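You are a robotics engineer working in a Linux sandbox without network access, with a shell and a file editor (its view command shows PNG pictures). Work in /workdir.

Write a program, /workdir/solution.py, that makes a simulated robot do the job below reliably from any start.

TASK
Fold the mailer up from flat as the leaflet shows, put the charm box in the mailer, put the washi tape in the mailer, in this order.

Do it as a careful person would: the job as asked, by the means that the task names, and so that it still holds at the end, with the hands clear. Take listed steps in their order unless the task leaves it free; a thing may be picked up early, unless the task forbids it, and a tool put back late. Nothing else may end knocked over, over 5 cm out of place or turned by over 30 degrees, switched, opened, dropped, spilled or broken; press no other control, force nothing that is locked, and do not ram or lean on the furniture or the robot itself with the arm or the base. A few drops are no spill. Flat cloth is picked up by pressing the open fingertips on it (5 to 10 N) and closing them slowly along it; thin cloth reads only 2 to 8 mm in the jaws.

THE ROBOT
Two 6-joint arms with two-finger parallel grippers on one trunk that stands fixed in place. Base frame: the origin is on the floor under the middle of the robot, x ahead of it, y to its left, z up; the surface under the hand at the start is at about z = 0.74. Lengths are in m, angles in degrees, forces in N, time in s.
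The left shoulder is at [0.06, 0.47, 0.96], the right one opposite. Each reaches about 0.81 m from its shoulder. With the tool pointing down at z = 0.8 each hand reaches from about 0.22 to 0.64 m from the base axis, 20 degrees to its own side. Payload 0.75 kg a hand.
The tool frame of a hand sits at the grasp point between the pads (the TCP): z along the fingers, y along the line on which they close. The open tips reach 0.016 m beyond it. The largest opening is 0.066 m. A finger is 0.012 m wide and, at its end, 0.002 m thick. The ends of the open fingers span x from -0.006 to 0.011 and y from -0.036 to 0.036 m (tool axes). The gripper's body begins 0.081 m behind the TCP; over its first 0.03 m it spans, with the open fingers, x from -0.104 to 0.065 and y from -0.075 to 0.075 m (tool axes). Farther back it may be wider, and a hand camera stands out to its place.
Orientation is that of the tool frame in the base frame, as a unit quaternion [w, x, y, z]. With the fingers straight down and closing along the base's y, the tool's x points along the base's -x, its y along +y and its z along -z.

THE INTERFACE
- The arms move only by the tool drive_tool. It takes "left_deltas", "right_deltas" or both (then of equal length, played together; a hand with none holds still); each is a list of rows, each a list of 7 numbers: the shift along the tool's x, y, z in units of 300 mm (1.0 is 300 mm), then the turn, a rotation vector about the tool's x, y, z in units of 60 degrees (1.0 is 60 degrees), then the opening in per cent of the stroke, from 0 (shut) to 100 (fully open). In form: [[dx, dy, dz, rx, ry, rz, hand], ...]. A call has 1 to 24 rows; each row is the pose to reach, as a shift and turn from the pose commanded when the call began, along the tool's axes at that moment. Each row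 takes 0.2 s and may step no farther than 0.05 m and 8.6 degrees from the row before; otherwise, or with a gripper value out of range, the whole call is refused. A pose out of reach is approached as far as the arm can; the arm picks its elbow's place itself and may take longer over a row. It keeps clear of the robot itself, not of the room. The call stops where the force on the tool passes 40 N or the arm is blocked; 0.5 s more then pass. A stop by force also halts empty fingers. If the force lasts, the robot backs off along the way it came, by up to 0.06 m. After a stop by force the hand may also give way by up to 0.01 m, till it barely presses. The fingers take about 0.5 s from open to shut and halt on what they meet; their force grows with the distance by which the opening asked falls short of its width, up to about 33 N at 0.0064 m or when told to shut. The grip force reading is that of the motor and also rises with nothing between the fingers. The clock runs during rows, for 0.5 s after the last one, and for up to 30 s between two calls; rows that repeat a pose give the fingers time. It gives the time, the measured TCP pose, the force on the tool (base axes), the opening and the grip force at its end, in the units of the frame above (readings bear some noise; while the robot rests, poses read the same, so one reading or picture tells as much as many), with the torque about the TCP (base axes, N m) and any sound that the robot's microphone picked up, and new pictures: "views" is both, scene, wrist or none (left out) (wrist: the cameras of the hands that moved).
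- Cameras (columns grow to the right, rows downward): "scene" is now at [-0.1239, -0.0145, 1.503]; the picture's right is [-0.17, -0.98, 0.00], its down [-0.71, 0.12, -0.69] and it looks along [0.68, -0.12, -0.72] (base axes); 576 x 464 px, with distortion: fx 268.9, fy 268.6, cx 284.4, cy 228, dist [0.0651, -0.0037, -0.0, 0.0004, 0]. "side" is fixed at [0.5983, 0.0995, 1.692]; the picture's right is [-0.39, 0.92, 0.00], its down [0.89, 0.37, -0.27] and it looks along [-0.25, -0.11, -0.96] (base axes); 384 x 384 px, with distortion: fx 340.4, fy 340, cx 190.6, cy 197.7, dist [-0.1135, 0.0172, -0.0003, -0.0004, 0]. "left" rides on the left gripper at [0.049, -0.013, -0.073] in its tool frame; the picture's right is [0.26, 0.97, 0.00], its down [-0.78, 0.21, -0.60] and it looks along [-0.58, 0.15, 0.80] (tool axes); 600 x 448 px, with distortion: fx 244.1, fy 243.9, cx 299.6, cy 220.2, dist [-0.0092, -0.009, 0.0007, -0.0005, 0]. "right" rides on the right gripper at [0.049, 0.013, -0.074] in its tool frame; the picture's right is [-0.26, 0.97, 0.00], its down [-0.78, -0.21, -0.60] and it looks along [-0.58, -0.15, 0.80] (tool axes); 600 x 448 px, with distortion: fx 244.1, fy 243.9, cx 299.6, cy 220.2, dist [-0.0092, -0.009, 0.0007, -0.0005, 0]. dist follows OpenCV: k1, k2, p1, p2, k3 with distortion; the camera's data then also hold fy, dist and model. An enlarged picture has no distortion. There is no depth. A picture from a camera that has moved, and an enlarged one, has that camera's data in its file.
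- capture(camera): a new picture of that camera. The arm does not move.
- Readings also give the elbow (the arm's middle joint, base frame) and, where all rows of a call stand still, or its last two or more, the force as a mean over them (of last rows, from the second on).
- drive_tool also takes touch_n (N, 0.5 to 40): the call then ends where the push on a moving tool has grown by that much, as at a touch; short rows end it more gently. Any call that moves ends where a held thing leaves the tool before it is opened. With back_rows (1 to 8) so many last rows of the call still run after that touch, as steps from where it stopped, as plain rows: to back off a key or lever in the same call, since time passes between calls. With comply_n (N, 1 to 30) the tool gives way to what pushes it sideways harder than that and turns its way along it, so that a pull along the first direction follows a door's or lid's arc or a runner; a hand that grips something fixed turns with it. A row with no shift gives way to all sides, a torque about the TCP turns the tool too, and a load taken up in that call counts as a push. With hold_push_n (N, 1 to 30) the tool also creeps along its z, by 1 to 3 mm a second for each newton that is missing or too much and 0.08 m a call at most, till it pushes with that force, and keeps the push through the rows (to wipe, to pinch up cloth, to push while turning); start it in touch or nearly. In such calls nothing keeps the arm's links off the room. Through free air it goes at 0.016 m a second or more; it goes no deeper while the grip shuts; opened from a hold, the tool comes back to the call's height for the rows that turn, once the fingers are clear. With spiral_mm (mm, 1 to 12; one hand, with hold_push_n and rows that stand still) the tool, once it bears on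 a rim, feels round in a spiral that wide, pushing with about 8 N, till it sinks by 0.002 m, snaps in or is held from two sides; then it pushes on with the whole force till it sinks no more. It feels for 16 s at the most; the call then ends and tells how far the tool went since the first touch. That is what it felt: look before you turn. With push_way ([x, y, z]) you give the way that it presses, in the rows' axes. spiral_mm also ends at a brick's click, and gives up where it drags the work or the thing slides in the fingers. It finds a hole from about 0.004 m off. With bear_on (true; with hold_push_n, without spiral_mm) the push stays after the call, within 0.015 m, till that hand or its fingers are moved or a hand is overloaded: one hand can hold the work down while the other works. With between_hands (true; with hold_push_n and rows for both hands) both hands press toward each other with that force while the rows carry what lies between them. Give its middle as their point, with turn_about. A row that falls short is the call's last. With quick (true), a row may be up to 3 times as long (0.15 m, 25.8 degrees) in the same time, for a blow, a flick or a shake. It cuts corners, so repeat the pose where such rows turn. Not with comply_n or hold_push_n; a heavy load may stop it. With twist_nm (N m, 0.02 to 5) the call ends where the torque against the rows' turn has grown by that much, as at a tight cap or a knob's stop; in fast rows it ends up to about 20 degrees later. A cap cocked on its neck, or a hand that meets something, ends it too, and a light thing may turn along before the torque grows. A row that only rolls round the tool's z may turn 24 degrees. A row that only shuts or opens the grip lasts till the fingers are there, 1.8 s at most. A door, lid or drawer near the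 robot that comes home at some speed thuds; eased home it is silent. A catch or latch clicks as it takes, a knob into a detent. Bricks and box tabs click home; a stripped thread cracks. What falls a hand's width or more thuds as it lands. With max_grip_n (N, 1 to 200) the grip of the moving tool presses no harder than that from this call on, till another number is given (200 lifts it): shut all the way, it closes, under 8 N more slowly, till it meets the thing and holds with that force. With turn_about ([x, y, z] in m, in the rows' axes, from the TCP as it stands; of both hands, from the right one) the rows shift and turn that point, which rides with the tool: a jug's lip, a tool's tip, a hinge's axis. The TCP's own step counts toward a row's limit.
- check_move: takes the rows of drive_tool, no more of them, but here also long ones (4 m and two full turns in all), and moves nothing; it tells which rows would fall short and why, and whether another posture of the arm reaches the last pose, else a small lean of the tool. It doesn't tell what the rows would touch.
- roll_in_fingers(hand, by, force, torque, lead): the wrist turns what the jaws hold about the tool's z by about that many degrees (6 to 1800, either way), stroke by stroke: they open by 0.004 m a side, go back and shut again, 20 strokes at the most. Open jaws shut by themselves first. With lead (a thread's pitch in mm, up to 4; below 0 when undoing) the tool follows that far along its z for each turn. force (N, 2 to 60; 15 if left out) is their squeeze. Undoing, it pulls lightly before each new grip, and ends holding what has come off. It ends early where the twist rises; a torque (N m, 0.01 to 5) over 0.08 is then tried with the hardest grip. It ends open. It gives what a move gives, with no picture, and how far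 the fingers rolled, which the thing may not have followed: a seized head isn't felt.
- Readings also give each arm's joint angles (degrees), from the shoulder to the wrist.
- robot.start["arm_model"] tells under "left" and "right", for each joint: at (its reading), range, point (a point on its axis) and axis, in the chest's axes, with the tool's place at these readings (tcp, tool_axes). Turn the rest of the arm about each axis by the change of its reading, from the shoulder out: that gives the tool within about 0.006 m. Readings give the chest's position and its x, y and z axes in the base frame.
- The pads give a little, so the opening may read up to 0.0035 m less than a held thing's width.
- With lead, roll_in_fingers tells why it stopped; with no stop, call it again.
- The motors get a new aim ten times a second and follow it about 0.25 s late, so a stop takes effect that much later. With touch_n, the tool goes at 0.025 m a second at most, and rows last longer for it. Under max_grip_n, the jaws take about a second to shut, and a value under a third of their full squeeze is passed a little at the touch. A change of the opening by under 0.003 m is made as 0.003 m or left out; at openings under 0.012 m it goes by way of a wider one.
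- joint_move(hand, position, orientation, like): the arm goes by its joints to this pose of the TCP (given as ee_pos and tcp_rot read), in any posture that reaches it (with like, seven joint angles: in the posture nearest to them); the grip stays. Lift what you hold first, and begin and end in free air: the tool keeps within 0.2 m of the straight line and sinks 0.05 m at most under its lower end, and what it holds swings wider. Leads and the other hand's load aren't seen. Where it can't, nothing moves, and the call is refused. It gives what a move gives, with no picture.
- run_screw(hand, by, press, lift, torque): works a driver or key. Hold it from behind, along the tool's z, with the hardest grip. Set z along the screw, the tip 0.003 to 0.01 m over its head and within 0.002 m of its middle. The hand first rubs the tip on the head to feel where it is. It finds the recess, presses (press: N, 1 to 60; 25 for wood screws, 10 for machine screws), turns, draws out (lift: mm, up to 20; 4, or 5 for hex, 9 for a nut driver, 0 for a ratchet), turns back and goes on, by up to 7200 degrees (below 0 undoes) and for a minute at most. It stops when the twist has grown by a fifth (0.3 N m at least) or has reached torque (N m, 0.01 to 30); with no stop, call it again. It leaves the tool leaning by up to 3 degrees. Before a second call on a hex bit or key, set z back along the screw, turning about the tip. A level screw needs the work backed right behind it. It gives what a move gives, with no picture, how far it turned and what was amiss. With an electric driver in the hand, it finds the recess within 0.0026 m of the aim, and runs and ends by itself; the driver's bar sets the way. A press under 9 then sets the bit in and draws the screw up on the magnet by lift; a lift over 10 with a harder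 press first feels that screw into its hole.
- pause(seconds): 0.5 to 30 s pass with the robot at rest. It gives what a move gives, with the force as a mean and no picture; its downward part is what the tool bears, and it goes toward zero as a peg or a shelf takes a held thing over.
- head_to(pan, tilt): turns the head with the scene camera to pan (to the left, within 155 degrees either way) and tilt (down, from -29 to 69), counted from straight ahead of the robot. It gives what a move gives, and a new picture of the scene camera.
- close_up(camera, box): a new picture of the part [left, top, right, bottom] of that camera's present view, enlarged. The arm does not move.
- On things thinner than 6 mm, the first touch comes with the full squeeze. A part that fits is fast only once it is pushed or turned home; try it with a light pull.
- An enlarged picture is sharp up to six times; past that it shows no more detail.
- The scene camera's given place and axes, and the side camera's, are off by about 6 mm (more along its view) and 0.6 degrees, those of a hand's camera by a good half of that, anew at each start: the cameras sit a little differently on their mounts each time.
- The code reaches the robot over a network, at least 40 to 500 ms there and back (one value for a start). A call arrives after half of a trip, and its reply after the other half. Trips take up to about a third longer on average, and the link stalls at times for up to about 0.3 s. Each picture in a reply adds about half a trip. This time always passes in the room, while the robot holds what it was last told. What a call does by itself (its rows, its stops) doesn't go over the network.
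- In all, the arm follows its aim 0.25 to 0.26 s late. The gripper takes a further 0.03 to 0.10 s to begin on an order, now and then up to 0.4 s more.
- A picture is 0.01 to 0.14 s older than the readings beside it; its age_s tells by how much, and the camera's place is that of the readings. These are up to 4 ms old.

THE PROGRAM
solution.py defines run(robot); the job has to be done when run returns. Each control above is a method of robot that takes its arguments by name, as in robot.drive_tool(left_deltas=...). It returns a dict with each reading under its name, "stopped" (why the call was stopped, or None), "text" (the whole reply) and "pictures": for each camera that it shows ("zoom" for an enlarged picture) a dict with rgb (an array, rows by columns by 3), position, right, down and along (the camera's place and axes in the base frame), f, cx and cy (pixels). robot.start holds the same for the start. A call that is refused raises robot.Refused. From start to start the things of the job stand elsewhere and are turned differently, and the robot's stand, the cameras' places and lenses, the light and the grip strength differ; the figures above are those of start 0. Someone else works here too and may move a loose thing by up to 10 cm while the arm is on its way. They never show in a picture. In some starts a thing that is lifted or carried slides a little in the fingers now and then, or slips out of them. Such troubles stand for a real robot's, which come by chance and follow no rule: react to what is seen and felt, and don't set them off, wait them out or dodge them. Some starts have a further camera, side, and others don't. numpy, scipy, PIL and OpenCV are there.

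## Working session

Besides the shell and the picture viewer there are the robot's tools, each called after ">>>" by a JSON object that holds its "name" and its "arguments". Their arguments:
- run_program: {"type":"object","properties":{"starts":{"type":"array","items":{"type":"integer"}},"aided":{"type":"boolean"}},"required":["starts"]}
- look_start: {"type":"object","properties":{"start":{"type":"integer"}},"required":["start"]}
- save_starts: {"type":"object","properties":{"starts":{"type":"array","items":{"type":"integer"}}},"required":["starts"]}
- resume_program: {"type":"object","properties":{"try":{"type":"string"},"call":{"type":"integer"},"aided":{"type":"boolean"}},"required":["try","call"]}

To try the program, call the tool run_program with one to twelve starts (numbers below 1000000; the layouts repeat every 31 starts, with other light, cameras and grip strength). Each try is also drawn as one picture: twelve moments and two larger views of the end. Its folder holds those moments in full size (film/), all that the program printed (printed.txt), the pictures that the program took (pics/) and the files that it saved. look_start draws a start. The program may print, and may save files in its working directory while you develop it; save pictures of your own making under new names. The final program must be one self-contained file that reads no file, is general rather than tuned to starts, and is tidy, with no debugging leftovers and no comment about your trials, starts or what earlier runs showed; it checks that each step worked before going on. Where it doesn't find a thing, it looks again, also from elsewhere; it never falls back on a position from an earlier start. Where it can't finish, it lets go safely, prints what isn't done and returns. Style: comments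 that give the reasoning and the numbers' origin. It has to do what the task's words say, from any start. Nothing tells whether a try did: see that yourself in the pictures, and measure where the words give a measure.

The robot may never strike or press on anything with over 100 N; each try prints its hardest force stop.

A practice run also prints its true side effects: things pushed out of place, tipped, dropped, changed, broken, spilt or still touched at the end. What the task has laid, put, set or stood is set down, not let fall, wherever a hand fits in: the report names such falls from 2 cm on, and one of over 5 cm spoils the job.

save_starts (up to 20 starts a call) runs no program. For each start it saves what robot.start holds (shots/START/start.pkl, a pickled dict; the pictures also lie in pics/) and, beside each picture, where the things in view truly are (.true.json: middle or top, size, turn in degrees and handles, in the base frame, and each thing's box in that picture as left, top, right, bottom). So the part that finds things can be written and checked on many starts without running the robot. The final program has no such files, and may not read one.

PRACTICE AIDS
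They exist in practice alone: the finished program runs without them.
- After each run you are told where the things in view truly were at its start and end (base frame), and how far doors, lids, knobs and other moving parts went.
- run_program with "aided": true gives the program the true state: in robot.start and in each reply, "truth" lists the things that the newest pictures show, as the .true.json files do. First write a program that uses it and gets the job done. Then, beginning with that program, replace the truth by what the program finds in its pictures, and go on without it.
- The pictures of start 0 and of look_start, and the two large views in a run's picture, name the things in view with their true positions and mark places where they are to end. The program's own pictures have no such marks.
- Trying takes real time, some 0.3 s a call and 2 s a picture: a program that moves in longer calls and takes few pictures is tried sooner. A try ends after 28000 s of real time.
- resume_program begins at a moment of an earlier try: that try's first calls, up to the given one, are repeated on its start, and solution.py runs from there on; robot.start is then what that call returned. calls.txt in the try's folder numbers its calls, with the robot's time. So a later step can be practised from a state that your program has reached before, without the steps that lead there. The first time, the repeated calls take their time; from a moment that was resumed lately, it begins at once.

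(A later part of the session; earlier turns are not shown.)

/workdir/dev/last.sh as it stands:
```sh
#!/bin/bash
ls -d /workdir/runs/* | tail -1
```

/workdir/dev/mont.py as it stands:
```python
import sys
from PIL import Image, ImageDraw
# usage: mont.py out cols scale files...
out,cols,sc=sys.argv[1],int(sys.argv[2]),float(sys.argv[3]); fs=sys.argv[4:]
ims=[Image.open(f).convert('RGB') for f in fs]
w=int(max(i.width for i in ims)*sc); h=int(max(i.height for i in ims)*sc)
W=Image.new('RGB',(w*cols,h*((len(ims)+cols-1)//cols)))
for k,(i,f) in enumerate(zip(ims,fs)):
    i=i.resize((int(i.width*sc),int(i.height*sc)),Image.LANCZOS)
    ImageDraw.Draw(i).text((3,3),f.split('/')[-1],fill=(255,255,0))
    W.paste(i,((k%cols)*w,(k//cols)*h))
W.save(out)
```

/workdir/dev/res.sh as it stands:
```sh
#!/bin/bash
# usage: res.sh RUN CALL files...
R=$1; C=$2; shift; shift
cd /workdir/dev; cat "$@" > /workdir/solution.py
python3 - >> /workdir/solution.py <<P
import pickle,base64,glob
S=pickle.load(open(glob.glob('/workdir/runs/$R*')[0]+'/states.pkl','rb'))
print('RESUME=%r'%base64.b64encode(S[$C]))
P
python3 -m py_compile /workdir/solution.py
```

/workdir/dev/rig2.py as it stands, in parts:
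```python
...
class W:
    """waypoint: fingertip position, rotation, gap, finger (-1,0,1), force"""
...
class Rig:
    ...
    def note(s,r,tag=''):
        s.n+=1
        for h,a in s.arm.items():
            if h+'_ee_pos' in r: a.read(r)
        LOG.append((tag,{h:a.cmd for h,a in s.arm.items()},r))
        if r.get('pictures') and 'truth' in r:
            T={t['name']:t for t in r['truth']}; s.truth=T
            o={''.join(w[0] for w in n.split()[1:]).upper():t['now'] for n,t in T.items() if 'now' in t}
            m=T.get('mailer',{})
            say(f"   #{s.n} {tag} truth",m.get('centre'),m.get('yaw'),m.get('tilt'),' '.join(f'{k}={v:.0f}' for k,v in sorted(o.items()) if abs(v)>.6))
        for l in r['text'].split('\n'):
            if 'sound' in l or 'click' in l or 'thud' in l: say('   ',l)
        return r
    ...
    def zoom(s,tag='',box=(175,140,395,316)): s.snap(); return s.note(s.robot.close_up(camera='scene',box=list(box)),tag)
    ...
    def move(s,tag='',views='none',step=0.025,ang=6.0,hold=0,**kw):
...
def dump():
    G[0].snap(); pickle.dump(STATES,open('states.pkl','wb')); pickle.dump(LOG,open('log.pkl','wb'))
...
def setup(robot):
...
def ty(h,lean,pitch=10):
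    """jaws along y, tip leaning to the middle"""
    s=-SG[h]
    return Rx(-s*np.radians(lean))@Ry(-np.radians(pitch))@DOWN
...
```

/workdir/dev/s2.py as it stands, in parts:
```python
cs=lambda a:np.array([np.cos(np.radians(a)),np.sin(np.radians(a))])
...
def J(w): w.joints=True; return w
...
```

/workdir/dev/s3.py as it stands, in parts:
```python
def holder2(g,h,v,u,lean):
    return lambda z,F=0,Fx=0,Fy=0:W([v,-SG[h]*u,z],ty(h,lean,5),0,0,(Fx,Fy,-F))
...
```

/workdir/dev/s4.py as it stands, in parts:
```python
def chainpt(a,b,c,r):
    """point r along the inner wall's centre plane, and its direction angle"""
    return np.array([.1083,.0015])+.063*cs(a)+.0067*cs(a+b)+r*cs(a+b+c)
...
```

>>> {"name": "resume_program", "arguments": {"try": "040_start2", "call": 209, "aided": true}}

```text
start 2: the program ran to its end; ended at 388 s after 10 calls; force stops 0; side effects: kit box right side is still touched; kit box right inner is still touched; picture: runs/041_start2/film.png
truly, at the start (base frame, m): mailer middle [0.482, -0.019, 0.741], turned -91.0 degrees; charm box middle [0.616, 0.357, 0.753], turned 58.0 degrees; mailer inside top [0.486, -0.019, 0.743], turned -91.0 degrees; washi tape middle [0.471, -0.331, 0.75], turned 118.0 degrees; mailer right front ear middle [0.382, -0.151, 0.741], turned to 0.0 degrees (shut 90.0, open 0.0); mailer right outer wall middle [0.479, -0.159, 0.741], turned to 0.0 degrees (shut 90.0, open 0.0); mailer right wall top middle [0.478, -0.193, 0.741], turned to 0.0 degrees (shut 90.0, open 0.0); mailer front wall middle [0.384, -0.016, 0.741], turned to 0.0 degrees (shut 90.0, open 0.0); mailer right inner wall middle [0.477, -0.228, 0.741], turned to 0.0 degrees (shut 90.0, open 0.0); mailer right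 back ear middle [0.576, -0.156, 0.741], turned to 0.0 degrees (shut 90.0, open 0.0); sequin pot middle [0.58, -0.33, 0.759], turned -90.0 degrees; mailer left front ear middle [0.389, 0.119, 0.741], turned to 0.0 degrees (shut 90.0, open 0.0); mailer back wall middle [0.581, -0.021, 0.741], turned to 0.0 degrees (shut 90.0, open 0.0)
truly, at the end (base frame, m): mailer middle [0.428, -0.026, 0.786], turned -83.0 degrees; charm box middle [0.616, 0.357, 0.753], turned 58.0 degrees; mailer inside top [0.432, -0.025, 0.787], turned -83.0 degrees; washi tape middle [0.471, -0.331, 0.75], turned 118.0 degrees; mailer right outer wall middle [0.438, -0.113, 0.86], turned to 87.5 degrees (shut 90.0, open 0.0); mailer right inner wall middle [0.435, -0.088, 0.86], turned to 91.6 degrees (shut 90.0, open 0.0); mailer right wall top middle [0.437, -0.098, 0.89], turned to 54.4 degrees (shut 90.0, open 0.0); mailer right back ear middle [0.477, -0.104, 0.859], turned to 89.2 degrees (shut 90.0, open 0.0); mailer right front ear middle [0.398, -0.113, 0.86], turned to 89.2 degrees (shut 90.0, open 0.0); mailer back wall middle [0.496, -0.006, 0.815], turned to 83.8 degrees (shut 90.0, open 0.0); mailer front wall middle [0.357, -0.022, 0.814], turned to 83.5 degrees (shut 90.0, open 0.0); mailer left inner wall middle [0.412, 0.113, 0.797], turned to 63.6 degrees (shut 90.0, open 0.0); mailer left wall top middle [0.41, 0.131, 0.769], turned to 40.9 degrees (shut 90.0, open 0.0); mailer left outer wall middle [0.414, 0.101, 0.754], turned to 47.6 degrees (shut 90.0, open 0.0); mailer left front ear middle [0.376, 0.079, 0.773], turned to 87.2 degrees (shut 90.0, open 0.0); mailer left back ear middle [0.455, 0.087, 0.773], turned to 89.3 degrees (shut 90.0, open 0.0)
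truly, parts that move: mailer right front ear turns from 90 (shut) to 0 (open) degrees: 0 at the start, 0 to 98 on the way, 89.2 at the end; mailer right outer wall turns from 90 (shut) to 0 (open) degrees: 0 at the start, 0 to 91.3 on the way, 87.5 at the end; mailer right wall top turns from 90 (shut) to 0 (open) degrees: 0 at the start, 0 to 74 on the way, 54.4 at the end; mailer front wall turns from 90 (shut) to 0 (open) degrees: 0 at the start, 0 to 83.6 on the way, 83.5 at the end; mailer right inner wall turns from 90 (shut) to 0 (open) degrees: 0 at the start, 0 to 110.8 on the way, 91.6 at the end; mailer right back ear turns from 90 (shut) to 0 (open) degrees: 0 at the start, 0 to 100.9 on the way, 89.2 at the end; mailer left front ear turns from 90 (shut) to 0 (open) degrees: 0 at the start, 0 to 98.3 on the way, 87.2 at the end; mailer back wall turns from 90 (shut) to 0 (open) degrees: 0 at the start, 0 to 84.6 on the way, 83.8 at the end
```

```bash
cd /workdir; cat $(dev/last.sh)/log.txt | cut -c1-170 | sed 's/ q1=.*q4=[0-9]*//'
```

```text
#210 slide r t=377.8 tip=[   1 -104   12] err=[ 1  0 -2] rot=0.7 F=[-0.6, 0.9, 3.5] gap=9.1/3 
   #211  truth [0.425, 0.004, 0.741] -83.0 0 BW=84 FW=84 LBE=89 LFE=87 LIW=64 LOW=48 LWT=41 RBE=90 RFE=90 RIW=111 ROW=90 RWT=69
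#212 slide r t=380.1 tip=[   1 -104   10] err=[1 0 0] rot=0.9 F=[0.5, 1.2, 5.5] gap=9.1/3 
   #213  truth [0.425, 0.004, 0.741] -83.0 0 BW=84 FW=84 LBE=89 LFE=87 LIW=64 LOW=48 LWT=41 RBE=90 RFE=90 RIW=111 ROW=90 RWT=69
#214 slide r t=382.3 tip=[   2 -104    7] err=[2 0 1] rot=1.0 F=[2.0, 1.6, 4.1] gap=9.1/2 
   #215  truth [0.425, 0.004, 0.741] -83.0 0 BW=84 FW=84 LBE=89 LFE=87 LIW=64 LOW=48 LWT=41 RBE=90 RFE=90 RIW=111 ROW=90 RWT=69
#216 open r t=384.6 tip=[  -3 -107    7] err=[-3 -3 -7] rot=1.0 F=[2.0, 2.2, -2.4] gap=14.8/1 
   #217  truth [0.422, -0.002, 0.742] -84.0 0 BW=84 FW=84 LBE=89 LFE=87 LIW=64 LOW=48 LWT=41 RBE=90 RFE=90 RIW=108 ROW=90 RWT=67
#218 open r t=387.3 tip=[   1 -106   98] err=[ 1 -2 -2] rot=0.5 F=[-0.5, 0.5, -4.2] gap=39.9/1 
   #219  truth [0.428, -0.026, 0.786] -83.0 24 BW=84 FW=84 LBE=89 LFE=87 LIW=64 LOW=48 LWT=41 RBE=89 RFE=89 RIW=92 ROW=88 RWT=54
```

```bash
cd /workdir; for r in 033 037; do grep -A1 -E "over|raise|off" runs/${r}_start2/log.txt | grep -v "^--" | grep -v " r t=" | cut -c1-150 | sed 's/ q1=.*q4=[0-9]*//' | head -24; echo; done
```

```text
#76 raise l t=143.7 tip=[-75  35  52] err=[-5 -5  1] rot=1.8 F=[-7.8, 2.2, 2.0] gap=46.0/2 
   #77  truth [0.426, 0.008, 0.741] -84.0 0 BW=86 FW=74 LBE=-26 LFE=9 LWT=1 RBE=-26
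#78 over l t=146.0 tip=[-61  37  50] err=[-3 -3 -1] rot=1.6 F=[-9.2, 3.1, 3.0] gap=46.0/2 
   #79  truth [0.426, 0.008, 0.741] -84.0 0 BW=86 FW=88 LBE=-26 LFE=9 LWT=1 RBE=-26
#80 over l t=148.1 tip=[-51  38  47] err=[-2 -2 -1] rot=2.1 F=[-8.9, 1.7, 3.0] gap=46.4/2 
   #81  truth [0.426, 0.008, 0.741] -84.0 0 BW=86 FW=99 LBE=-26 LFE=9 LWT=1 RBE=-26
#82 over l t=150.2 tip=[-45  38  44] err=[-4 -2 -1] rot=2.1 F=[-10.6, 2.1, 7.2] gap=46.4/3 
   #83  truth [0.426, 0.008, 0.742] -84.0 0 BW=86 FW=108 LBE=-26 LFE=8 LOW=-1 LWT=1 RBE=-26
#84 over l t=152.2 tip=[-36  38  35] err=[-4 -2 -3] rot=2.1 F=[-9.2, 2.5, 4.8] gap=46.0/2 
   #85  truth [0.426, 0.008, 0.741] -84.0 0 BW=86 FW=124 LBE=-26 LFE=1 LWT=1 RBE=-26
#86 over l t=154.3 tip=[-30  38  30] err=[-4 -2 -2] rot=2.3 F=[-9.3, 1.7, 9.2] gap=46.4/2 
   #87  truth [0.426, 0.008, 0.741] -84.0 0 BW=86 FW=137 LBE=-26 LFE=-4 LWT=1 RBE=-26 RFE=-4
#88 over l t=156.4 tip=[-26  38  26] err=[-4 -2  1] rot=2.4 F=[-10.2, 6.0, 16.7] gap=46.4/3 
   #89  truth [0.426, 0.008, 0.741] -84.0 0 BW=86 FW=146 LBE=-26 LFE=-26 LWT=1 RBE=-26 RFE=-24
#90 off l t=159.8 tip=[-91  41 109] err=[0 1 0] rot=0.2 F=[0.6, 0.3, -3.0] gap=45.6/0 
   #91  truth [0.426, 0.008, 0.741] -84.0 0 BW=86 FW=81 LBE=-26 LFE=-3 LWT=1 RBE=-26 RFE=-10

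#36 raise l t=71.9 tip=[55 32 49] err=[-14  -8  -3] rot=2.1 F=[5.7, -3.9, -3.1] gap=44.5/0 
   #37  truth [0.411, 0.013, 0.741] -85.0 0 BW=1
#38 over l t=74.8 tip=[14 42 25] err=[-17   2 -14] rot=3.1 F=[5.8, -4.4, -3.2] gap=44.5/0 
   #39  truth [0.411, 0.013, 0.741] -85.0 0 BW=1
#40 over l t=77.2 tip=[-4 47  5] err=[-23   7 -23] rot=5.3 F=[0.4, 1.2, 6.0] gap=44.5/0 
   #41  truth [0.411, 0.013, 0.741] -85.0 0 BW=1
#42 off l t=80.9 tip=[ 89  40 107] err=[-2  0 -2] rot=0.2 F=[-1.0, -0.4, -2.8] gap=44.5/0 
   #43  truth [0.411, 0.013, 0.741] -85.0 0 BW=1
#79 raise l t=152.1 tip=[-73  35  51] err=[-3 -5  0] rot=1.2 F=[-9.9, 3.2, 0.8] gap=45.2/1 
   #80  truth [0.455, 0.005, 0.741] -94.0 0 BW=1 FW=83 LFE=8 RBE=1 ROW=1
#81 over l t=155.0 tip=[-34  38  35] err=[-3 -2 -5] rot=2.6 F=[-9.4, 1.5, 6.1] gap=45.2/2 
   #82  truth [0.455, 0.005, 0.741] -94.0 0 BW=1 FW=135 LFE=-1 LWT=1 RBE=1 RFE=-1
#83 over l t=157.6 tip=[-26  38  27] err=[-7 -2 -2] rot=4.2 F=[-14.2, 4.3, 20.1] gap=46.0/5 
   #84  truth [0.455, 0.004, 0.741] -94.0 0 BW=1 FW=151 LFE=-41 LWT=1 RBE=1 RFE=-41
#85 off l t=161.3 tip=[-91  43 108] err=[ 0  3 -1] rot=0.2 F=[-0.2, 0.7, -2.9] gap=44.5/0 
   #86  truth [0.455, 0.005, 0.741] -94.0 0 BW=1 FW=83 LFE=-28 LWT=1 RBE=1 RFE=-28
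#155 raise l t=295.2 tip=[  2  96 102] err=[ 2  3 -1] rot=0.5 F=[-5.5, 5.8, 1.2] gap=0.0/23 
   #156  truth [0.455, 0.005, 0.741] -95.0 0 FW=83 LFE=104 LIW=7 LOW=92 LWT=9 RFE=94
   #182  truth [0.455, 0.005, 0.741] -95.0 0 FW=84 LFE=89 LIW=38 LOW=43 LWT=71 RFE=94 ROW=1
```

```bash
cd /workdir/dev; sed -i "s/f'{k}={v:.0f}' for k,v in sorted(o.items()) if abs(v)>.6/f'{k}={v:.1f}' for k,v in sorted(o.items()) if abs(v)>1.5 and k in SHOW/" rig2.py; echo "SHOW=('BW','FW','RIW','ROW','RWT','RBE','RFE')" >> s5.py; cat > e31.py <<'E'
def run(robot):
    g=setup(robot); h='right'; s=-1
    K=lambda z,gap,cg,lean=0,u=.104:W([0,s*u,z],ty(h,lean,0),gap,0,cgap=cg)
    try:
        g.move('pinch',**{h:[K(.022,.01,.0108)]},step=.01,hold=3); g.zoom()
        for z in (.018,.014,.010):
            g.move('slide',**{h:[K(z,.01,.0108)]},step=.002,hold=1); g.zoom()
        for l in (-4,-6,-8,-10):
            g.move('lean',**{h:[K(.010,.01,.0108,l)]},step=.002,ang=1,hold=1); g.zoom()
        g.move('lean',**{h:[K(.010,.01,.0108,0)]},step=.002,ang=2,hold=1); g.zoom()
        g.move('open',**{h:[K(.014,.016,.016)]},step=.03,hold=2); g.zoom()
    finally: dump()
E
./res.sh 040 205 kin.py rig2.py s2.py s3.py s4.py s5.py e31.py
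```

```text
(no output)
```

>>> {"name": "resume_program", "arguments": {"try": "040_start2", "call": 205, "aided": true}}

```text
start 2: the program ran to its end; ended at 394 s after 21 calls; force stops 0; side effects: kit box right side is still touched; kit box right inner is still touched; picture: runs/042_start2/film.png
truly, at the start (base frame, m): mailer middle [0.482, -0.019, 0.741], turned -91.0 degrees; charm box middle [0.616, 0.357, 0.753], turned 58.0 degrees; mailer inside top [0.486, -0.019, 0.743], turned -91.0 degrees; washi tape middle [0.471, -0.331, 0.75], turned 118.0 degrees; mailer right front ear middle [0.382, -0.151, 0.741], turned to 0.0 degrees (shut 90.0, open 0.0); mailer right outer wall middle [0.479, -0.159, 0.741], turned to 0.0 degrees (shut 90.0, open 0.0); mailer right wall top middle [0.478, -0.193, 0.741], turned to 0.0 degrees (shut 90.0, open 0.0); mailer front wall middle [0.384, -0.016, 0.741], turned to 0.0 degrees (shut 90.0, open 0.0); mailer right inner wall middle [0.477, -0.228, 0.741], turned to 0.0 degrees (shut 90.0, open 0.0); mailer right back ear middle [0.576, -0.156, 0.741], turned to 0.0 degrees (shut 90.0, open 0.0); sequin pot middle [0.58, -0.33, 0.759], turned -90.0 degrees; mailer left front ear middle [0.389, 0.119, 0.741], turned to 0.0 degrees (shut 90.0, open 0.0); mailer back wall middle [0.581, -0.021, 0.741], turned to 0.0 degrees (shut 90.0, open 0.0)
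truly, at the end (base frame, m): mailer middle [0.424, -0.001, 0.743], turned -84.0 degrees; charm box middle [0.616, 0.357, 0.753], turned 58.0 degrees; mailer inside top [0.428, 0.0, 0.745], turned -84.0 degrees; washi tape middle [0.471, -0.331, 0.75], turned 118.0 degrees; mailer right outer wall middle [0.435, -0.108, 0.777], turned to 89.5 degrees (shut 90.0, open 0.0); mailer right inner wall middle [0.434, -0.098, 0.78], turned to 106.6 degrees (shut 90.0, open 0.0); mailer right back ear middle [0.474, -0.1, 0.778], turned to 89.5 degrees (shut 90.0, open 0.0); mailer right wall top middle [0.435, -0.105, 0.81], turned to 66.2 degrees (shut 90.0, open 0.0); mailer right front ear middle [0.395, -0.109, 0.779], turned to 89.5 degrees (shut 90.0, open 0.0); mailer left wall top middle [0.408, 0.15, 0.791], turned to 40.9 degrees (shut 90.0, open 0.0); mailer left inner wall middle [0.41, 0.123, 0.809], turned to 63.6 degrees (shut 90.0, open 0.0); mailer back wall middle [0.493, 0.007, 0.775], turned to 83.8 degrees (shut 90.0, open 0.0); mailer front wall middle [0.354, -0.008, 0.775], turned to 83.5 degrees (shut 90.0, open 0.0); mailer left outer wall middle [0.41, 0.129, 0.765], turned to 47.7 degrees (shut 90.0, open 0.0); mailer left front ear middle [0.372, 0.101, 0.775], turned to 87.2 degrees (shut 90.0, open 0.0); mailer left back ear middle [0.452, 0.109, 0.775], turned to 89.3 degrees (shut 90.0, open 0.0)
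truly, parts that move: mailer right front ear turns from 90 (shut) to 0 (open) degrees: 0 at the start, 0 to 98 on the way, 89.5 at the end; mailer right outer wall turns from 90 (shut) to 0 (open) degrees: 0 at the start, 0 to 91.3 on the way, 89.5 at the end; mailer right wall top turns from 90 (shut) to 0 (open) degrees: 0 at the start, 0 to 74 on the way, 66.2 at the end; mailer front wall turns from 90 (shut) to 0 (open) degrees: 0 at the start, 0 to 83.6 on the way, 83.5 at the end; mailer right inner wall turns from 90 (shut) to 0 (open) degrees: 0 at the start, 0 to 111.4 on the way, 106.6 at the end; mailer right back ear turns from 90 (shut) to 0 (open) degrees: 0 at the start, 0 to 100.9 on the way, 89.5 at the end; mailer left front ear turns from 90 (shut) to 0 (open) degrees: 0 at the start, 0 to 98.3 on the way, 87.2 at the end; mailer back wall turns from 90 (shut) to 0 (open) degrees: 0 at the start, 0 to 84.6 on the way, 83.8 at the end
```

```bash
cd /workdir; cat $(dev/last.sh)/log.txt | cut -c1-170 | sed 's/ q1=.*q4=[0-9]*//'
```

```text
   resumed after stopped in row 4 (right hand):
#207 pinch r t=372.4 tip=[  -1 -104   19] err=[-1  0 -3] rot=0.4 F=[5.3, 6.3, -1.5] gap=9.5/2 
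   #208  truth [0.424, 0.004, 0.741] -84.0 0 BW=83.9 FW=83.6 RBE=89.6 RFE=89.9 RIW=110.3 ROW=90.0 RWT=69.2
#209 slide r t=375.1 tip=[  -1 -105   17] err=[-1 -1 -1] rot=0.4 F=[1.3, 1.1, 3.0] gap=9.9/2 
   #210  truth [0.424, 0.003, 0.741] -84.0 0 BW=83.9 FW=83.6 RBE=89.6 RFE=89.8 RIW=110.9 ROW=90.0 RWT=69.0
#211 slide r t=377.7 tip=[  -1 -106    9] err=[-1 -2 -5] rot=0.4 F=[-4.2, -3.5, 2.5] gap=11.0/1 
   #212  truth [0.424, 0.001, 0.741] -84.0 0 BW=83.9 FW=83.5 RBE=89.6 RFE=89.8 RIW=109.6 ROW=89.9 RWT=68.4
#213 slide r t=379.8 tip=[  -1 -107    7] err=[-1 -3 -3] rot=0.4 F=[-2.1, -3.2, 3.1] gap=11.4/1 
   #214  truth [0.424, 0.001, 0.741] -84.0 0 BW=83.9 FW=83.5 RBE=89.6 RFE=89.6 RIW=109.7 ROW=89.9 RWT=68.4
#215 lean r t=382.3 tip=[   0 -105    9] err=[ 0 -1 -1] rot=0.3 F=[-5.4, -5.9, 2.1] gap=11.0/2 
   #216  truth [0.425, 0.003, 0.742] -84.0 0 BW=83.8 FW=83.5 RBE=89.6 RFE=89.6 RIW=110.2 ROW=89.9 RWT=68.5
#217 lean r t=384.4 tip=[   1 -105    7] err=[ 1 -1 -3] rot=0.3 F=[-5.2, -6.9, 2.6] gap=11.0/1 
   #218  truth [0.426, 0.004, 0.741] -83.0 0 BW=83.8 FW=83.6 RBE=89.6 RFE=89.6 RIW=110.5 ROW=89.9 RWT=68.6
#219 lean r t=386.6 tip=[   1 -104    9] err=[ 1  0 -1] rot=0.3 F=[-6.6, -7.2, 1.3] gap=11.4/1 
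   #220  truth [0.426, 0.005, 0.742] -84.0 0 BW=83.8 FW=83.6 RBE=89.7 RFE=89.8 RIW=111.4 ROW=90.1 RWT=68.6
#221 lean r t=388.6 tip=[   2 -104   10] err=[2 0 0] rot=0.4 F=[-4.1, -5.2, 2.8] gap=12.2/4 
   #222  truth [0.427, 0.006, 0.743] -84.0 1 BW=83.8 FW=83.6 RBE=90.0 RFE=90.0 RIW=111.4 ROW=90.4 RWT=68.6
#223 lean r t=391.3 tip=[  -2 -104    7] err=[-2  0 -3] rot=0.2 F=[6.1, 5.9, -2.8] gap=11.0/1 
   #224  truth [0.424, 0.003, 0.741] -84.0 0 BW=83.8 FW=83.6 RBE=89.6 RFE=89.6 RIW=110.1 ROW=89.9 RWT=68.0
#225 open r t=393.4 tip=[  -2 -105   11] err=[-2 -1 -3] rot=0.2 F=[5.9, 5.3, -0.3] gap=16.3/1 
   #226  truth [0.424, -0.001, 0.743] -84.0 1 BW=83.8 FW=83.5 RBE=89.5 RFE=89.5 RIW=106.6 ROW=89.5 RWT=66.2
```

```bash
cd /workdir/dev; cat > e31.py <<'E'
def run(robot):
    g=setup(robot); h='right'; s=-1; o='left'; H=holder2(g,o,0,.045,14)
    def P(a,psi,r,lean,gap,T=0):
        b=min(psi*.85,97) if a==90 else psi/2
        d=a+psi; n=cs(d-90); u,z=chainpt(a,b,psi-b,r)+.0015*n
        return W([0,s*u,z],ty(h,lean,0),gap,-s,(0,-s*T*n[0],-T*n[1]))
    K=lambda z,gap,cg,lean=0,u=.104:W([0,s*u,z],ty(h,lean,0),gap,0,cgap=cg)
    O=lambda z,lean,F=0,gap=.042:W([0,s*.098,z],ty(h,lean,0),gap,s,(0,0,-F))
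    try:
        g.move('hup',**{o:[H(.003),H(.09),J(W([0,-s*.2,.13],ty(o,20,0)))]},step=.03); g.zoom()
        g.move('close',**{h:[O(.074,18)]},step=.01,hold=2); g.zoom()
        for F in (2,6,12):
            g.move('press',**{h:[O(.064,14,F)]},step=.004,hold=1); g.zoom()
        g.move('unpress',**{h:[O(.076,24),P(90,115,.049,20,.06)]},step=.01,hold=1); g.zoom()
        g.move('roll',**{h:[P(90,p,.05,lean,gap) for p,lean,gap in ((125,10,.054),(140,2,.043),(155,0,.032))]},step=.012,hold=1); g.zoom()
        for cg in (.014,.009):
            g.move('pinch',**{h:[K(.017,.01,cg)]},step=.01,hold=2); g.zoom()
        g.move('open',**{h:[K(.017,.016,.016)]},step=.03,hold=2); g.zoom()
    finally: dump()
E
./res.sh 040 201 kin.py rig2.py s2.py s3.py s4.py s5.py e31.py
```

```text
(no output)
```

>>> {"name": "resume_program", "arguments": {"try": "040_start2", "call": 201, "aided": true}}

```text
start 2: the program ran to its end; ended at 398 s after 20 calls; force stops 0; side effects: kit box right side is still touched; kit box right roll is still touched; kit box right inner is still touched; picture: runs/043_start2/film.png
truly, at the start (base frame, m): mailer middle [0.482, -0.019, 0.741], turned -91.0 degrees; charm box middle [0.616, 0.357, 0.753], turned 58.0 degrees; mailer inside top [0.486, -0.019, 0.743], turned -91.0 degrees; washi tape middle [0.471, -0.331, 0.75], turned 118.0 degrees; mailer right front ear middle [0.382, -0.151, 0.741], turned to 0.0 degrees (shut 90.0, open 0.0); mailer right outer wall middle [0.479, -0.159, 0.741], turned to 0.0 degrees (shut 90.0, open 0.0); mailer right wall top middle [0.478, -0.193, 0.741], turned to 0.0 degrees (shut 90.0, open 0.0); mailer front wall middle [0.384, -0.016, 0.741], turned to 0.0 degrees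 (shut 90.0, open 0.0); mailer right inner wall middle [0.477, -0.228, 0.741], turned to 0.0 degrees (shut 90.0, open 0.0); mailer right back ear middle [0.576, -0.156, 0.741], turned to 0.0 degrees (shut 90.0, open 0.0); sequin pot middle [0.58, -0.33, 0.759], turned -90.0 degrees; mailer left front ear middle [0.389, 0.119, 0.741], turned to 0.0 degrees (shut 90.0, open 0.0); mailer back wall middle [0.581, -0.021, 0.741], turned to 0.0 degrees (shut 90.0, open 0.0)
truly, at the end (base frame, m): mailer middle [0.423, 0.024, 0.741], turned -83.0 degrees; charm box middle [0.616, 0.357, 0.753], turned 58.0 degrees; mailer inside top [0.427, 0.025, 0.743], turned -83.0 degrees; washi tape middle [0.471, -0.331, 0.75], turned 118.0 degrees; mailer right wall top middle [0.436, -0.085, 0.808], turned to -9.9 degrees (shut 90.0, open 0.0); mailer right inner wall middle [0.433, -0.058, 0.796], turned to 129.2 degrees (shut 90.0, open 0.0); mailer right outer wall middle [0.436, -0.083, 0.773], turned to 89.3 degrees (shut 90.0, open 0.0); mailer right back ear middle [0.474, -0.073, 0.773], turned to 93.5 degrees (shut 90.0, open 0.0); mailer right front ear middle [0.397, -0.074, 0.771], turned to 110.6 degrees (shut 90.0, open 0.0); mailer left inner wall middle [0.408, 0.147, 0.809], turned to 63.8 degrees (shut 90.0, open 0.0); mailer left wall top middle [0.405, 0.174, 0.792], turned to 41.1 degrees (shut 90.0, open 0.0); mailer front wall middle [0.358, 0.017, 0.773], turned to 91.8 degrees (shut 90.0, open 0.0); mailer back wall middle [0.491, 0.033, 0.773], turned to 86.7 degrees (shut 90.0, open 0.0); mailer left outer wall middle [0.408, 0.153, 0.765], turned to 47.8 degrees (shut 90.0, open 0.0); mailer left back ear middle [0.449, 0.134, 0.773], turned to 89.3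 degrees (shut 90.0, open 0.0); mailer left front ear middle [0.375, 0.125, 0.771], turned to 88.8 degrees (shut 90.0, open 0.0)
truly, parts that move: mailer right front ear turns from 90 (shut) to 0 (open) degrees: 0 at the start, 0 to 130.7 on the way, 110.6 at the end; mailer right outer wall turns from 90 (shut) to 0 (open) degrees: 0 at the start, 0 to 91.3 on the way, 89.3 at the end; mailer right wall top turns from 90 (shut) to 0 (open) degrees: 0 at the start, -9.9 to 83.7 on the way, -9.9 at the end; mailer front wall turns from 90 (shut) to 0 (open) degrees: 0 at the start, 0 to 91.9 on the way, 91.8 at the end; mailer right inner wall turns from 90 (shut) to 0 (open) degrees: 0 at the start, 0 to 129.2 on the way, 129.2 at the end; mailer right back ear turns from 90 (shut) to 0 (open) degrees: 0 at the start, 0 to 104.7 on the way, 93.5 at the end; mailer left front ear turns from 90 (shut) to 0 (open) degrees: 0 at the start, 0 to 98.3 on the way, 88.8 at the end; mailer back wall turns from 90 (shut) to 0 (open) degrees: 0 at the start, 0 to 86.8 on the way, 86.7 at the end
```

```bash
cd /workdir; cat $(dev/last.sh)/log.txt | cut -c1-170 | sed 's/ q1=.*q4=[0-9]*//'
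```

```text
#202 hup l t=365.8 tip=[ -1 197 130] err=[-1 -3  0] rot=0.2 F=[5.6, -3.6, -1.2] gap=0.0/23 
   #203  truth [0.425, 0.004, 0.741] -83.0 0 BW=83.7 FW=82.2 RBE=100.2 RFE=97.7 RIW=25.7 ROW=91.3 RWT=74.1
#204 close r t=368.5 tip=[   1 -102   74] err=[ 1 -4  0] rot=0.5 F=[0.7, 0.4, -2.3] gap=42.2/0 
   #205  truth [0.423, 0.031, 0.741] -84.0 0 BW=83.7 FW=81.2 RBE=93.5 RFE=93.5 RIW=15.1 ROW=77.4 RWT=54.3
#206 press r t=370.8 tip=[   1 -101   62] err=[ 1 -3 -2] rot=0.4 F=[-4.4, -5.4, 2.6] gap=42.6/0 
   #207  truth [0.423, 0.032, 0.741] -84.0 0 BW=83.7 FW=81.2 RBE=93.5 RFE=93.5 RIW=19.8 ROW=72.8 RWT=75.8
#208 press r t=372.7 tip=[   0 -102   58] err=[ 0 -4 -6] rot=1.0 F=[-4.4, -4.9, 4.2] gap=42.6/0 
   #209  truth [0.422, 0.032, 0.741] -84.0 0 BW=83.7 FW=81.2 RBE=93.5 RFE=93.7 RIW=20.8 ROW=71.0 RWT=81.6
#210 press r t=374.8 tip=[   0 -102   57] err=[ 0 -4 -7] rot=1.0 F=[-1.6, -1.9, 11.2] gap=42.9/2 
   #211  truth [0.422, 0.032, 0.741] -84.0 0 BW=83.7 FW=81.6 RBE=93.5 RFE=95.3 RIW=22.5 ROW=71.9 RWT=80.8
#212 unpress r t=378.2 tip=[ -1 -40  63] err=[-1 17 18] rot=2.2 F=[-4.5, -1.3, 12.9] gap=61.6/4 
   #213  truth [0.417, 0.043, 0.741] -84.0 0 BW=85.4 FW=85.7 RBE=104.7 RFE=117.3 RIW=21.8 ROW=78.0 RWT=83.7
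#214 roll r t=381.0 tip=[  3 -53  58] err=[ 3 26 39] rot=4.9 F=[-9.5, -4.5, 26.2] gap=41.4/26 
   #215  truth [0.424, 0.028, 0.741] -84.0 0 BW=86.8 FW=91.5 RBE=93.5 RFE=130.6 RIW=35.5 ROW=85.2 RWT=72.2
#216 pinch r t=383.0 tip=[  3 -71  57] err=[ 3 33 40] rot=5.7 F=[2.3, 11.0, 19.7] gap=32.7/29 
   #217  truth [0.423, 0.025, 0.741] -83.0 0 BW=86.7 FW=91.7 RBE=93.9 RFE=128.3 RIW=103.1 ROW=90.5 RWT=8.8
#218 pinch r t=390.0 tip=[  3 -74  57] err=[ 3 30 40] rot=5.4 F=[-0.6, 8.4, 22.5] gap=28.5/29 
   #219  truth [0.423, 0.025, 0.741] -83.0 0 BW=86.7 FW=91.9 RBE=93.5 RFE=119.5 RIW=123.1 ROW=90.0 RWT=-8.7
#220 open r t=396.9 tip=[  3 -76  57] err=[ 3 28 40] rot=5.4 F=[0.5, 8.0, 21.2] gap=24.7/29 
   #221  truth [0.423, 0.024, 0.741] -83.0 0 BW=86.7 FW=91.8 RBE=93.5 RFE=111.0 RIW=128.9 ROW=89.3 RWT=-9.9
```

```bash
cd /workdir/dev; cat > e31.py <<'E'
def run(robot):
    g=setup(robot); h='right'; s=-1; o='left'; H=holder2(g,o,0,.045,14)
    def P(a,psi,r,lean,gap,T=0):
        b=min(psi*.85,92) if a==90 else psi/2
        d=a+psi; n=cs(d-90); u,z=chainpt(a,b,psi-b,r)+.0015*n
        return W([0,s*u,z],ty(h,lean,0),gap,-s,(0,-s*T*n[0],-T*n[1]))
    K=lambda z,gap,cg,lean=0,u=.104:W([0,s*u,z],ty(h,lean,0),gap,0,cgap=cg)
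    O=lambda z,lean,F=0,gap=.042:W([0,s*.098,z],ty(h,lean,0),gap,s,(0,-s*min(F,1),-F))
    try:
        g.move('roll',**{h:[P(90,50,.04,30,.042,3),P(90,75,.045,27,.042,3),P(90,95,.047,22,.042,1.5)]},step=.012); g.zoom()
        for F in (2,6,12):
            g.move('press',**{h:[O(.064,14,F)]},step=.004,hold=1); g.zoom()
        g.move('unpress',**{h:[P(90,105,.047,25,.042,1),P(90,108,.048,25,.062,1)]},step=.01,hold=1); g.zoom()
        g.move('roll',**{h:[P(90,p,.05,lean,gap) for p,lean,gap in ((125,14,.06),(140,8,.05))]},step=.012,hold=1); g.zoom()
        g.move('hup',**{o:[H(.003),H(.09),J(W([0,-s*.2,.13],ty(o,20,0)))]},step=.03); g.zoom()
        g.move('roll',**{h:[P(90,155,.05,0,.032)]},step=.012,hold=1); g.zoom()
        for cg in (.014,.009):
            g.move('pinch',**{h:[K(.017,.01,cg)]},step=.01,hold=2); g.zoom()
        g.move('open',**{h:[K(.017,.016,.016)]},step=.03,hold=2); g.zoom()
    finally: dump()
E
./res.sh 040 199 kin.py rig2.py s2.py s3.py s4.py s5.py e31.py
```

```text
(no output)
```

>>> {"name": "resume_program", "arguments": {"try": "040_start2", "call": 199, "aided": true}}

```text
start 2: the program ran to its end; ended at 387 s after 22 calls; force stops 2, the hardest at 49 N; side effects: kit box right inner is still touched; picture: runs/044_start2/film.png
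truly, at the start (base frame, m): mailer middle [0.482, -0.019, 0.741], turned -91.0 degrees; charm box middle [0.616, 0.357, 0.753], turned 58.0 degrees; mailer inside top [0.486, -0.019, 0.743], turned -91.0 degrees; washi tape middle [0.471, -0.331, 0.75], turned 118.0 degrees; mailer right front ear middle [0.382, -0.151, 0.741], turned to 0.0 degrees (shut 90.0, open 0.0); mailer right outer wall middle [0.479, -0.159, 0.741], turned to 0.0 degrees (shut 90.0, open 0.0); mailer right wall top middle [0.478, -0.193, 0.741], turned to 0.0 degrees (shut 90.0, open 0.0); mailer front wall middle [0.384, -0.016, 0.741], turned to 0.0 degrees (shut 90.0, open 0.0); mailer right inner wall middle [0.477, -0.228, 0.741], turned to 0.0 degrees (shut 90.0, open 0.0); mailer right back ear middle [0.576, -0.156, 0.741], turned to 0.0 degrees (shut 90.0, open 0.0); sequin pot middle [0.58, -0.33, 0.759], turned -90.0 degrees; mailer left front ear middle [0.389, 0.119, 0.741], turned to 0.0 degrees (shut 90.0, open 0.0); mailer back wall middle [0.581, -0.021, 0.741], turned to 0.0 degrees (shut 90.0, open 0.0)
truly, at the end (base frame, m): mailer middle [0.427, 0.017, 0.743], turned -82.0 degrees; charm box middle [0.616, 0.357, 0.753], turned 58.0 degrees; mailer inside top [0.431, 0.018, 0.745], turned -82.0 degrees; washi tape middle [0.471, -0.331, 0.75], turned 118.0 degrees; mailer right wall top middle [0.442, -0.093, 0.804], turned to 93.4 degrees (shut 90.0, open 0.0); mailer right inner wall middle [0.437, -0.059, 0.8], turned to 9.7 degrees (shut 90.0, open 0.0); mailer right outer wall middle [0.442, -0.093, 0.773], turned to 85.4 degrees (shut 90.0, open 0.0); mailer right back ear middle [0.48, -0.082, 0.774], turned to 88.9 degrees (shut 90.0, open 0.0);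 mailer right front ear middle [0.403, -0.093, 0.774], turned to 89.7 degrees (shut 90.0, open 0.0); mailer left wall top middle [0.407, 0.164, 0.797], turned to 41.5 degrees (shut 90.0, open 0.0); mailer left inner wall middle [0.411, 0.136, 0.813], turned to 64.4 degrees (shut 90.0, open 0.0); mailer back wall middle [0.495, 0.026, 0.775], turned to 85.4 degrees (shut 90.0, open 0.0); mailer front wall middle [0.359, 0.007, 0.775], turned to 85.6 degrees (shut 90.0, open 0.0); mailer left outer wall middle [0.41, 0.145, 0.77], turned to 49.1 degrees (shut 90.0, open 0.0); mailer left front ear middle [0.374, 0.117, 0.778], turned to 87.2 degrees (shut 90.0, open 0.0); mailer left back ear middle [0.451, 0.126, 0.778], turned to 89.3 degrees (shut 90.0, open 0.0)
truly, parts that move: mailer right front ear turns from 90 (shut) to 0 (open) degrees: 0 at the start, 0 to 128.9 on the way, 89.7 at the end; mailer right outer wall turns from 90 (shut) to 0 (open) degrees: 0 at the start, 0 to 94.7 on the way, 85.4 at the end; mailer right wall top turns from 90 (shut) to 0 (open) degrees: 0 at the start, 0 to 93.4 on the way, 93.4 at the end; mailer front wall turns from 90 (shut) to 0 (open) degrees: 0 at the start, 0 to 85.6 on the way, 85.6 at the end; mailer right inner wall turns from 90 (shut) to 0 (open) degrees: 0 at the start, 0 to 13 on the way, 9.7 at the end; mailer right back ear turns from 90 (shut) to 0 (open) degrees: 0 at the start, 0 to 149.3 on the way, 88.9 at the end; mailer left front ear turns from 90 (shut) to 0 (open) degrees: 0 at the start, 0 to 98.3 on the way, 87.2 at the end; mailer back wall turns from 90 (shut) to 0 (open) degrees: 0 at the start, 0 to 85.4 on the way, 85.4 at the end
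```

```bash
cd /workdir; cat $(dev/last.sh)/log.txt | cut -c1-170 | sed 's/ q1=.*q4=[0-9]*//'
```

```text
#200 roll r t=361.3 tip=[  4 -59  82] err=[ 4 -5 19] rot=0.8 F=[-14.6, -16.5, 25.0] gap=42.6/0 
   #201  truth [0.426, 0.005, 0.741] -83.0 0 BW=83.7 FW=80.6 RBE=149.3 RFE=128.9 RIW=4.4 ROW=94.7 RWT=59.1
#202 press r t=364.0 tip=[   4 -100   66] err=[ 4 -2  2] rot=0.7 F=[-4.6, -6.3, 6.1] gap=42.6/0 
   #203  truth [0.426, 0.005, 0.741] -83.0 0 BW=83.6 FW=80.6 RBE=117.3 RFE=104.7 RIW=8.6 ROW=92.5 RWT=65.4
#204 press r t=365.9 tip=[   4 -100   65] err=[ 4 -2  1] rot=0.5 F=[-1.1, -4.9, 9.8] gap=42.6/0 
   #205  truth [0.426, 0.005, 0.741] -83.0 0 BW=83.5 FW=80.6 RBE=119.0 RFE=105.7 RIW=7.1 ROW=92.6 RWT=67.1
#206 press r t=368.0 tip=[   4 -100   65] err=[ 4 -2  1] rot=0.5 F=[-1.6, -2.8, 17.4] gap=42.2/0 
   #207  truth [0.426, 0.005, 0.741] -83.0 0 BW=83.5 FW=80.6 RBE=119.1 RFE=105.6 RIW=6.2 ROW=92.6 RWT=68.0
#208 unpress r t=370.3 tip=[  4 -45  93] err=[ 4 11 42] rot=1.4 F=[-3.3, -2.2, 6.5] gap=61.6/0 stopped in row 5 (right hand): the force on the tool passed its
   #209  truth [0.426, 0.006, 0.741] -83.0 0 BW=83.5 FW=80.2 RBE=101.6 RFE=97.1 RIW=3.9 ROW=91.4 RWT=59.2
#210 roll r t=373.1 tip=[  6 -41  81] err=[ 6 27 54] rot=9.5 F=[2.1, 1.4, 4.6] gap=50.2/0 stopped in row 7 (right hand): the force on the tool passed its limi
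   #211  truth [0.427, 0.008, 0.741] -82.0 0 BW=83.4 FW=82.7 RBE=113.2 RFE=109.8 RIW=2.5 ROW=92.3 RWT=80.3
#212 hup l t=376.7 tip=[  1 197 131] err=[ 1 -3  1] rot=0.3 F=[5.3, -4.7, -0.8] gap=0.0/22 
   #213  truth [0.427, 0.008, 0.741] -82.0 0 BW=83.4 FW=82.7 RBE=107.9 RFE=105.4 RIW=2.5 ROW=92.0 RWT=79.7
#214 roll r t=379.7 tip=[  7 -55  68] err=[ 7 24 49] rot=6.1 F=[-9.8, -6.1, 32.5] gap=31.5/0 
   #215  truth [0.426, 0.017, 0.741] -82.0 0 BW=83.4 FW=82.0 RBE=93.6 RFE=89.1 RIW=13.0 ROW=84.8 RWT=81.4
#216 pinch r t=381.8 tip=[  8 -74  65] err=[ 8 30 48] rot=6.8 F=[2.3, 8.4, 28.4] gap=12.5/0 
   #217  truth [0.427, 0.017, 0.741] -82.0 0 BW=83.9 FW=83.9 RBE=96.3 RFE=97.4 RIW=9.7 ROW=89.7 RWT=85.2
#218 pinch r t=383.9 tip=[  8 -76  65] err=[ 8 28 48] rot=6.8 F=[1.8, 8.6, 27.5] gap=8.7/0 
   #219  truth [0.427, 0.017, 0.741] -82.0 0 BW=84.6 FW=84.8 RBE=96.6 RFE=97.7 RIW=9.7 ROW=90.0 RWT=87.6
#220 open r t=386.1 tip=[  8 -79  64] err=[ 8 25 47] rot=6.5 F=[-3.0, 3.5, 26.2] gap=14.8/0 
   #221  truth [0.427, 0.017, 0.743] -82.0 1 BW=85.3 FW=85.5 RBE=88.9 RFE=89.8 RIW=9.7 ROW=85.4 RWT=93.0
```

```bash
cd /workdir; ls runs/044_start2/pics/*.png | head -3; f=$(ls runs/044_start2/pics/*.png); python3 dev/mont.py pics/m.png 2 1.1 $(echo $f | cut -d' ' -f1,4,5,6)
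```

```text
runs/044_start2/pics/241_zoom.png
runs/044_start2/pics/244_zoom.png
runs/044_start2/pics/246_zoom.png
```

View /workdir/pics/m.png

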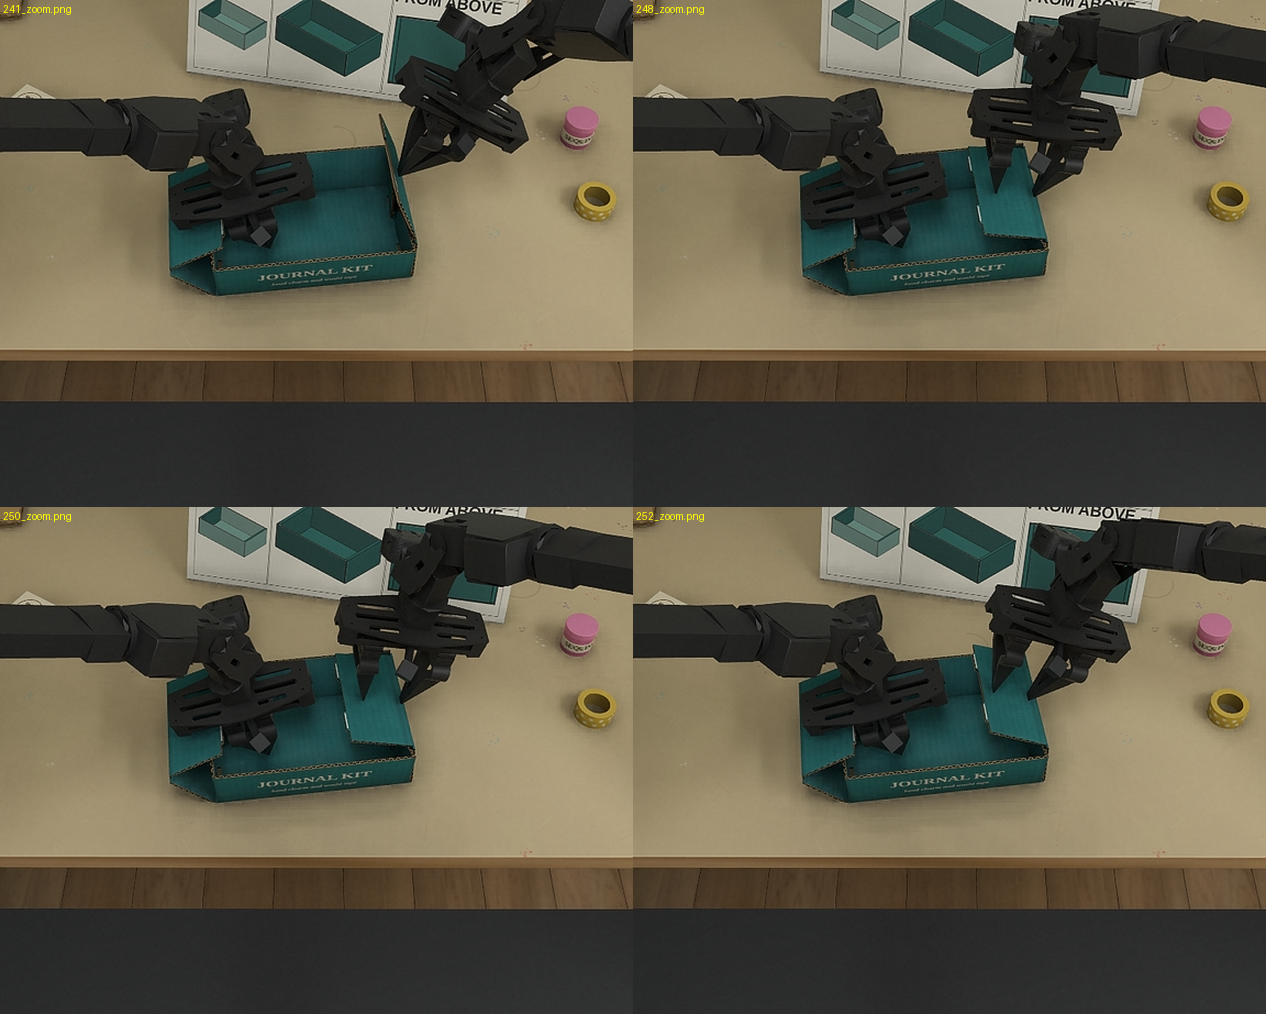

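```bash
cd /workdir; python3 - <<'E'
from PIL import Image
a=Image.open('runs/044_start2/pics/244_zoom.png').crop((230,60,480,280)).resize((750,660),Image.LANCZOS)
import glob
b=Image.open('runs/044_start2/pics/246_zoom.png').crop((230,60,480,280)).resize((750,660),Image.LANCZOS)
W=Image.new('RGB',(1500,660)); W.paste(a,(0,0)); W.paste(b,(750,0)); W=W.point(lambda v:min(255,int(v*1.7))); W.save('pics/m.png')
E
ls runs/044_start2/pics/*.png; grep -n "#19[6-9]\|#20[01]" runs/040_start2/log.txt | cut -c1-200
```

```text
runs/044_start2/pics/241_zoom.png
runs/044_start2/pics/244_zoom.png
runs/044_start2/pics/246_zoom.png
runs/044_start2/pics/248_zoom.png
runs/044_start2/pics/250_zoom.png
runs/044_start2/pics/252_zoom.png
runs/044_start2/pics/254_zoom.png
runs/044_start2/pics/256_zoom.png
runs/044_start2/pics/258_zoom.png
runs/044_start2/pics/261_zoom.png
runs/044_start2/pics/263_zoom.png
runs/044_start2/pics/265_zoom.png
67:   #196  truth [0.425, 0.004, 0.741] -83.0 0 BW=84 FW=81 LBE=89 LFE=87 LIW=66 LOW=49 LWT=42 RBE=92 RFE=92 RIW=1 ROW=20 RWT=1
68:#197 under r t=355.3 tip=[   2 -221    8] err=[ 2 -6 -4] rot=1.0 F=[-5.4, -4.3, 2.4] gap=0.0/22 q1=38 q4=43 
69:#198 raise r t=358.6 tip=[  2 -96 102] err=[ 2 -3 -2] rot=0.5 F=[-4.8, -6.4, 2.2] gap=0.0/23 q1=32 q4=47 
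70:   #199  truth [0.425, 0.004, 0.741] -83.0 0 BW=84 FW=81 LBE=89 LFE=87 LIW=66 LOW=49 LWT=42 RBE=97 RFE=94 RIW=9 ROW=91 RWT=11
71:#200 roll r t=361.5 tip=[  1 -55  59] err=[ 1 -2  1] rot=0.5 F=[-5.7, -4.9, 4.2] gap=60.4/0 q1=40 q4=49 
72:   #201  truth [0.425, 0.004, 0.741] -83.0 0 BW=84 FW=82 LBE=89 LFE=87 LIW=66 LOW=49 LWT=42 RBE=101 RFE=98 RIW=26 ROW=91 RWT=73
```

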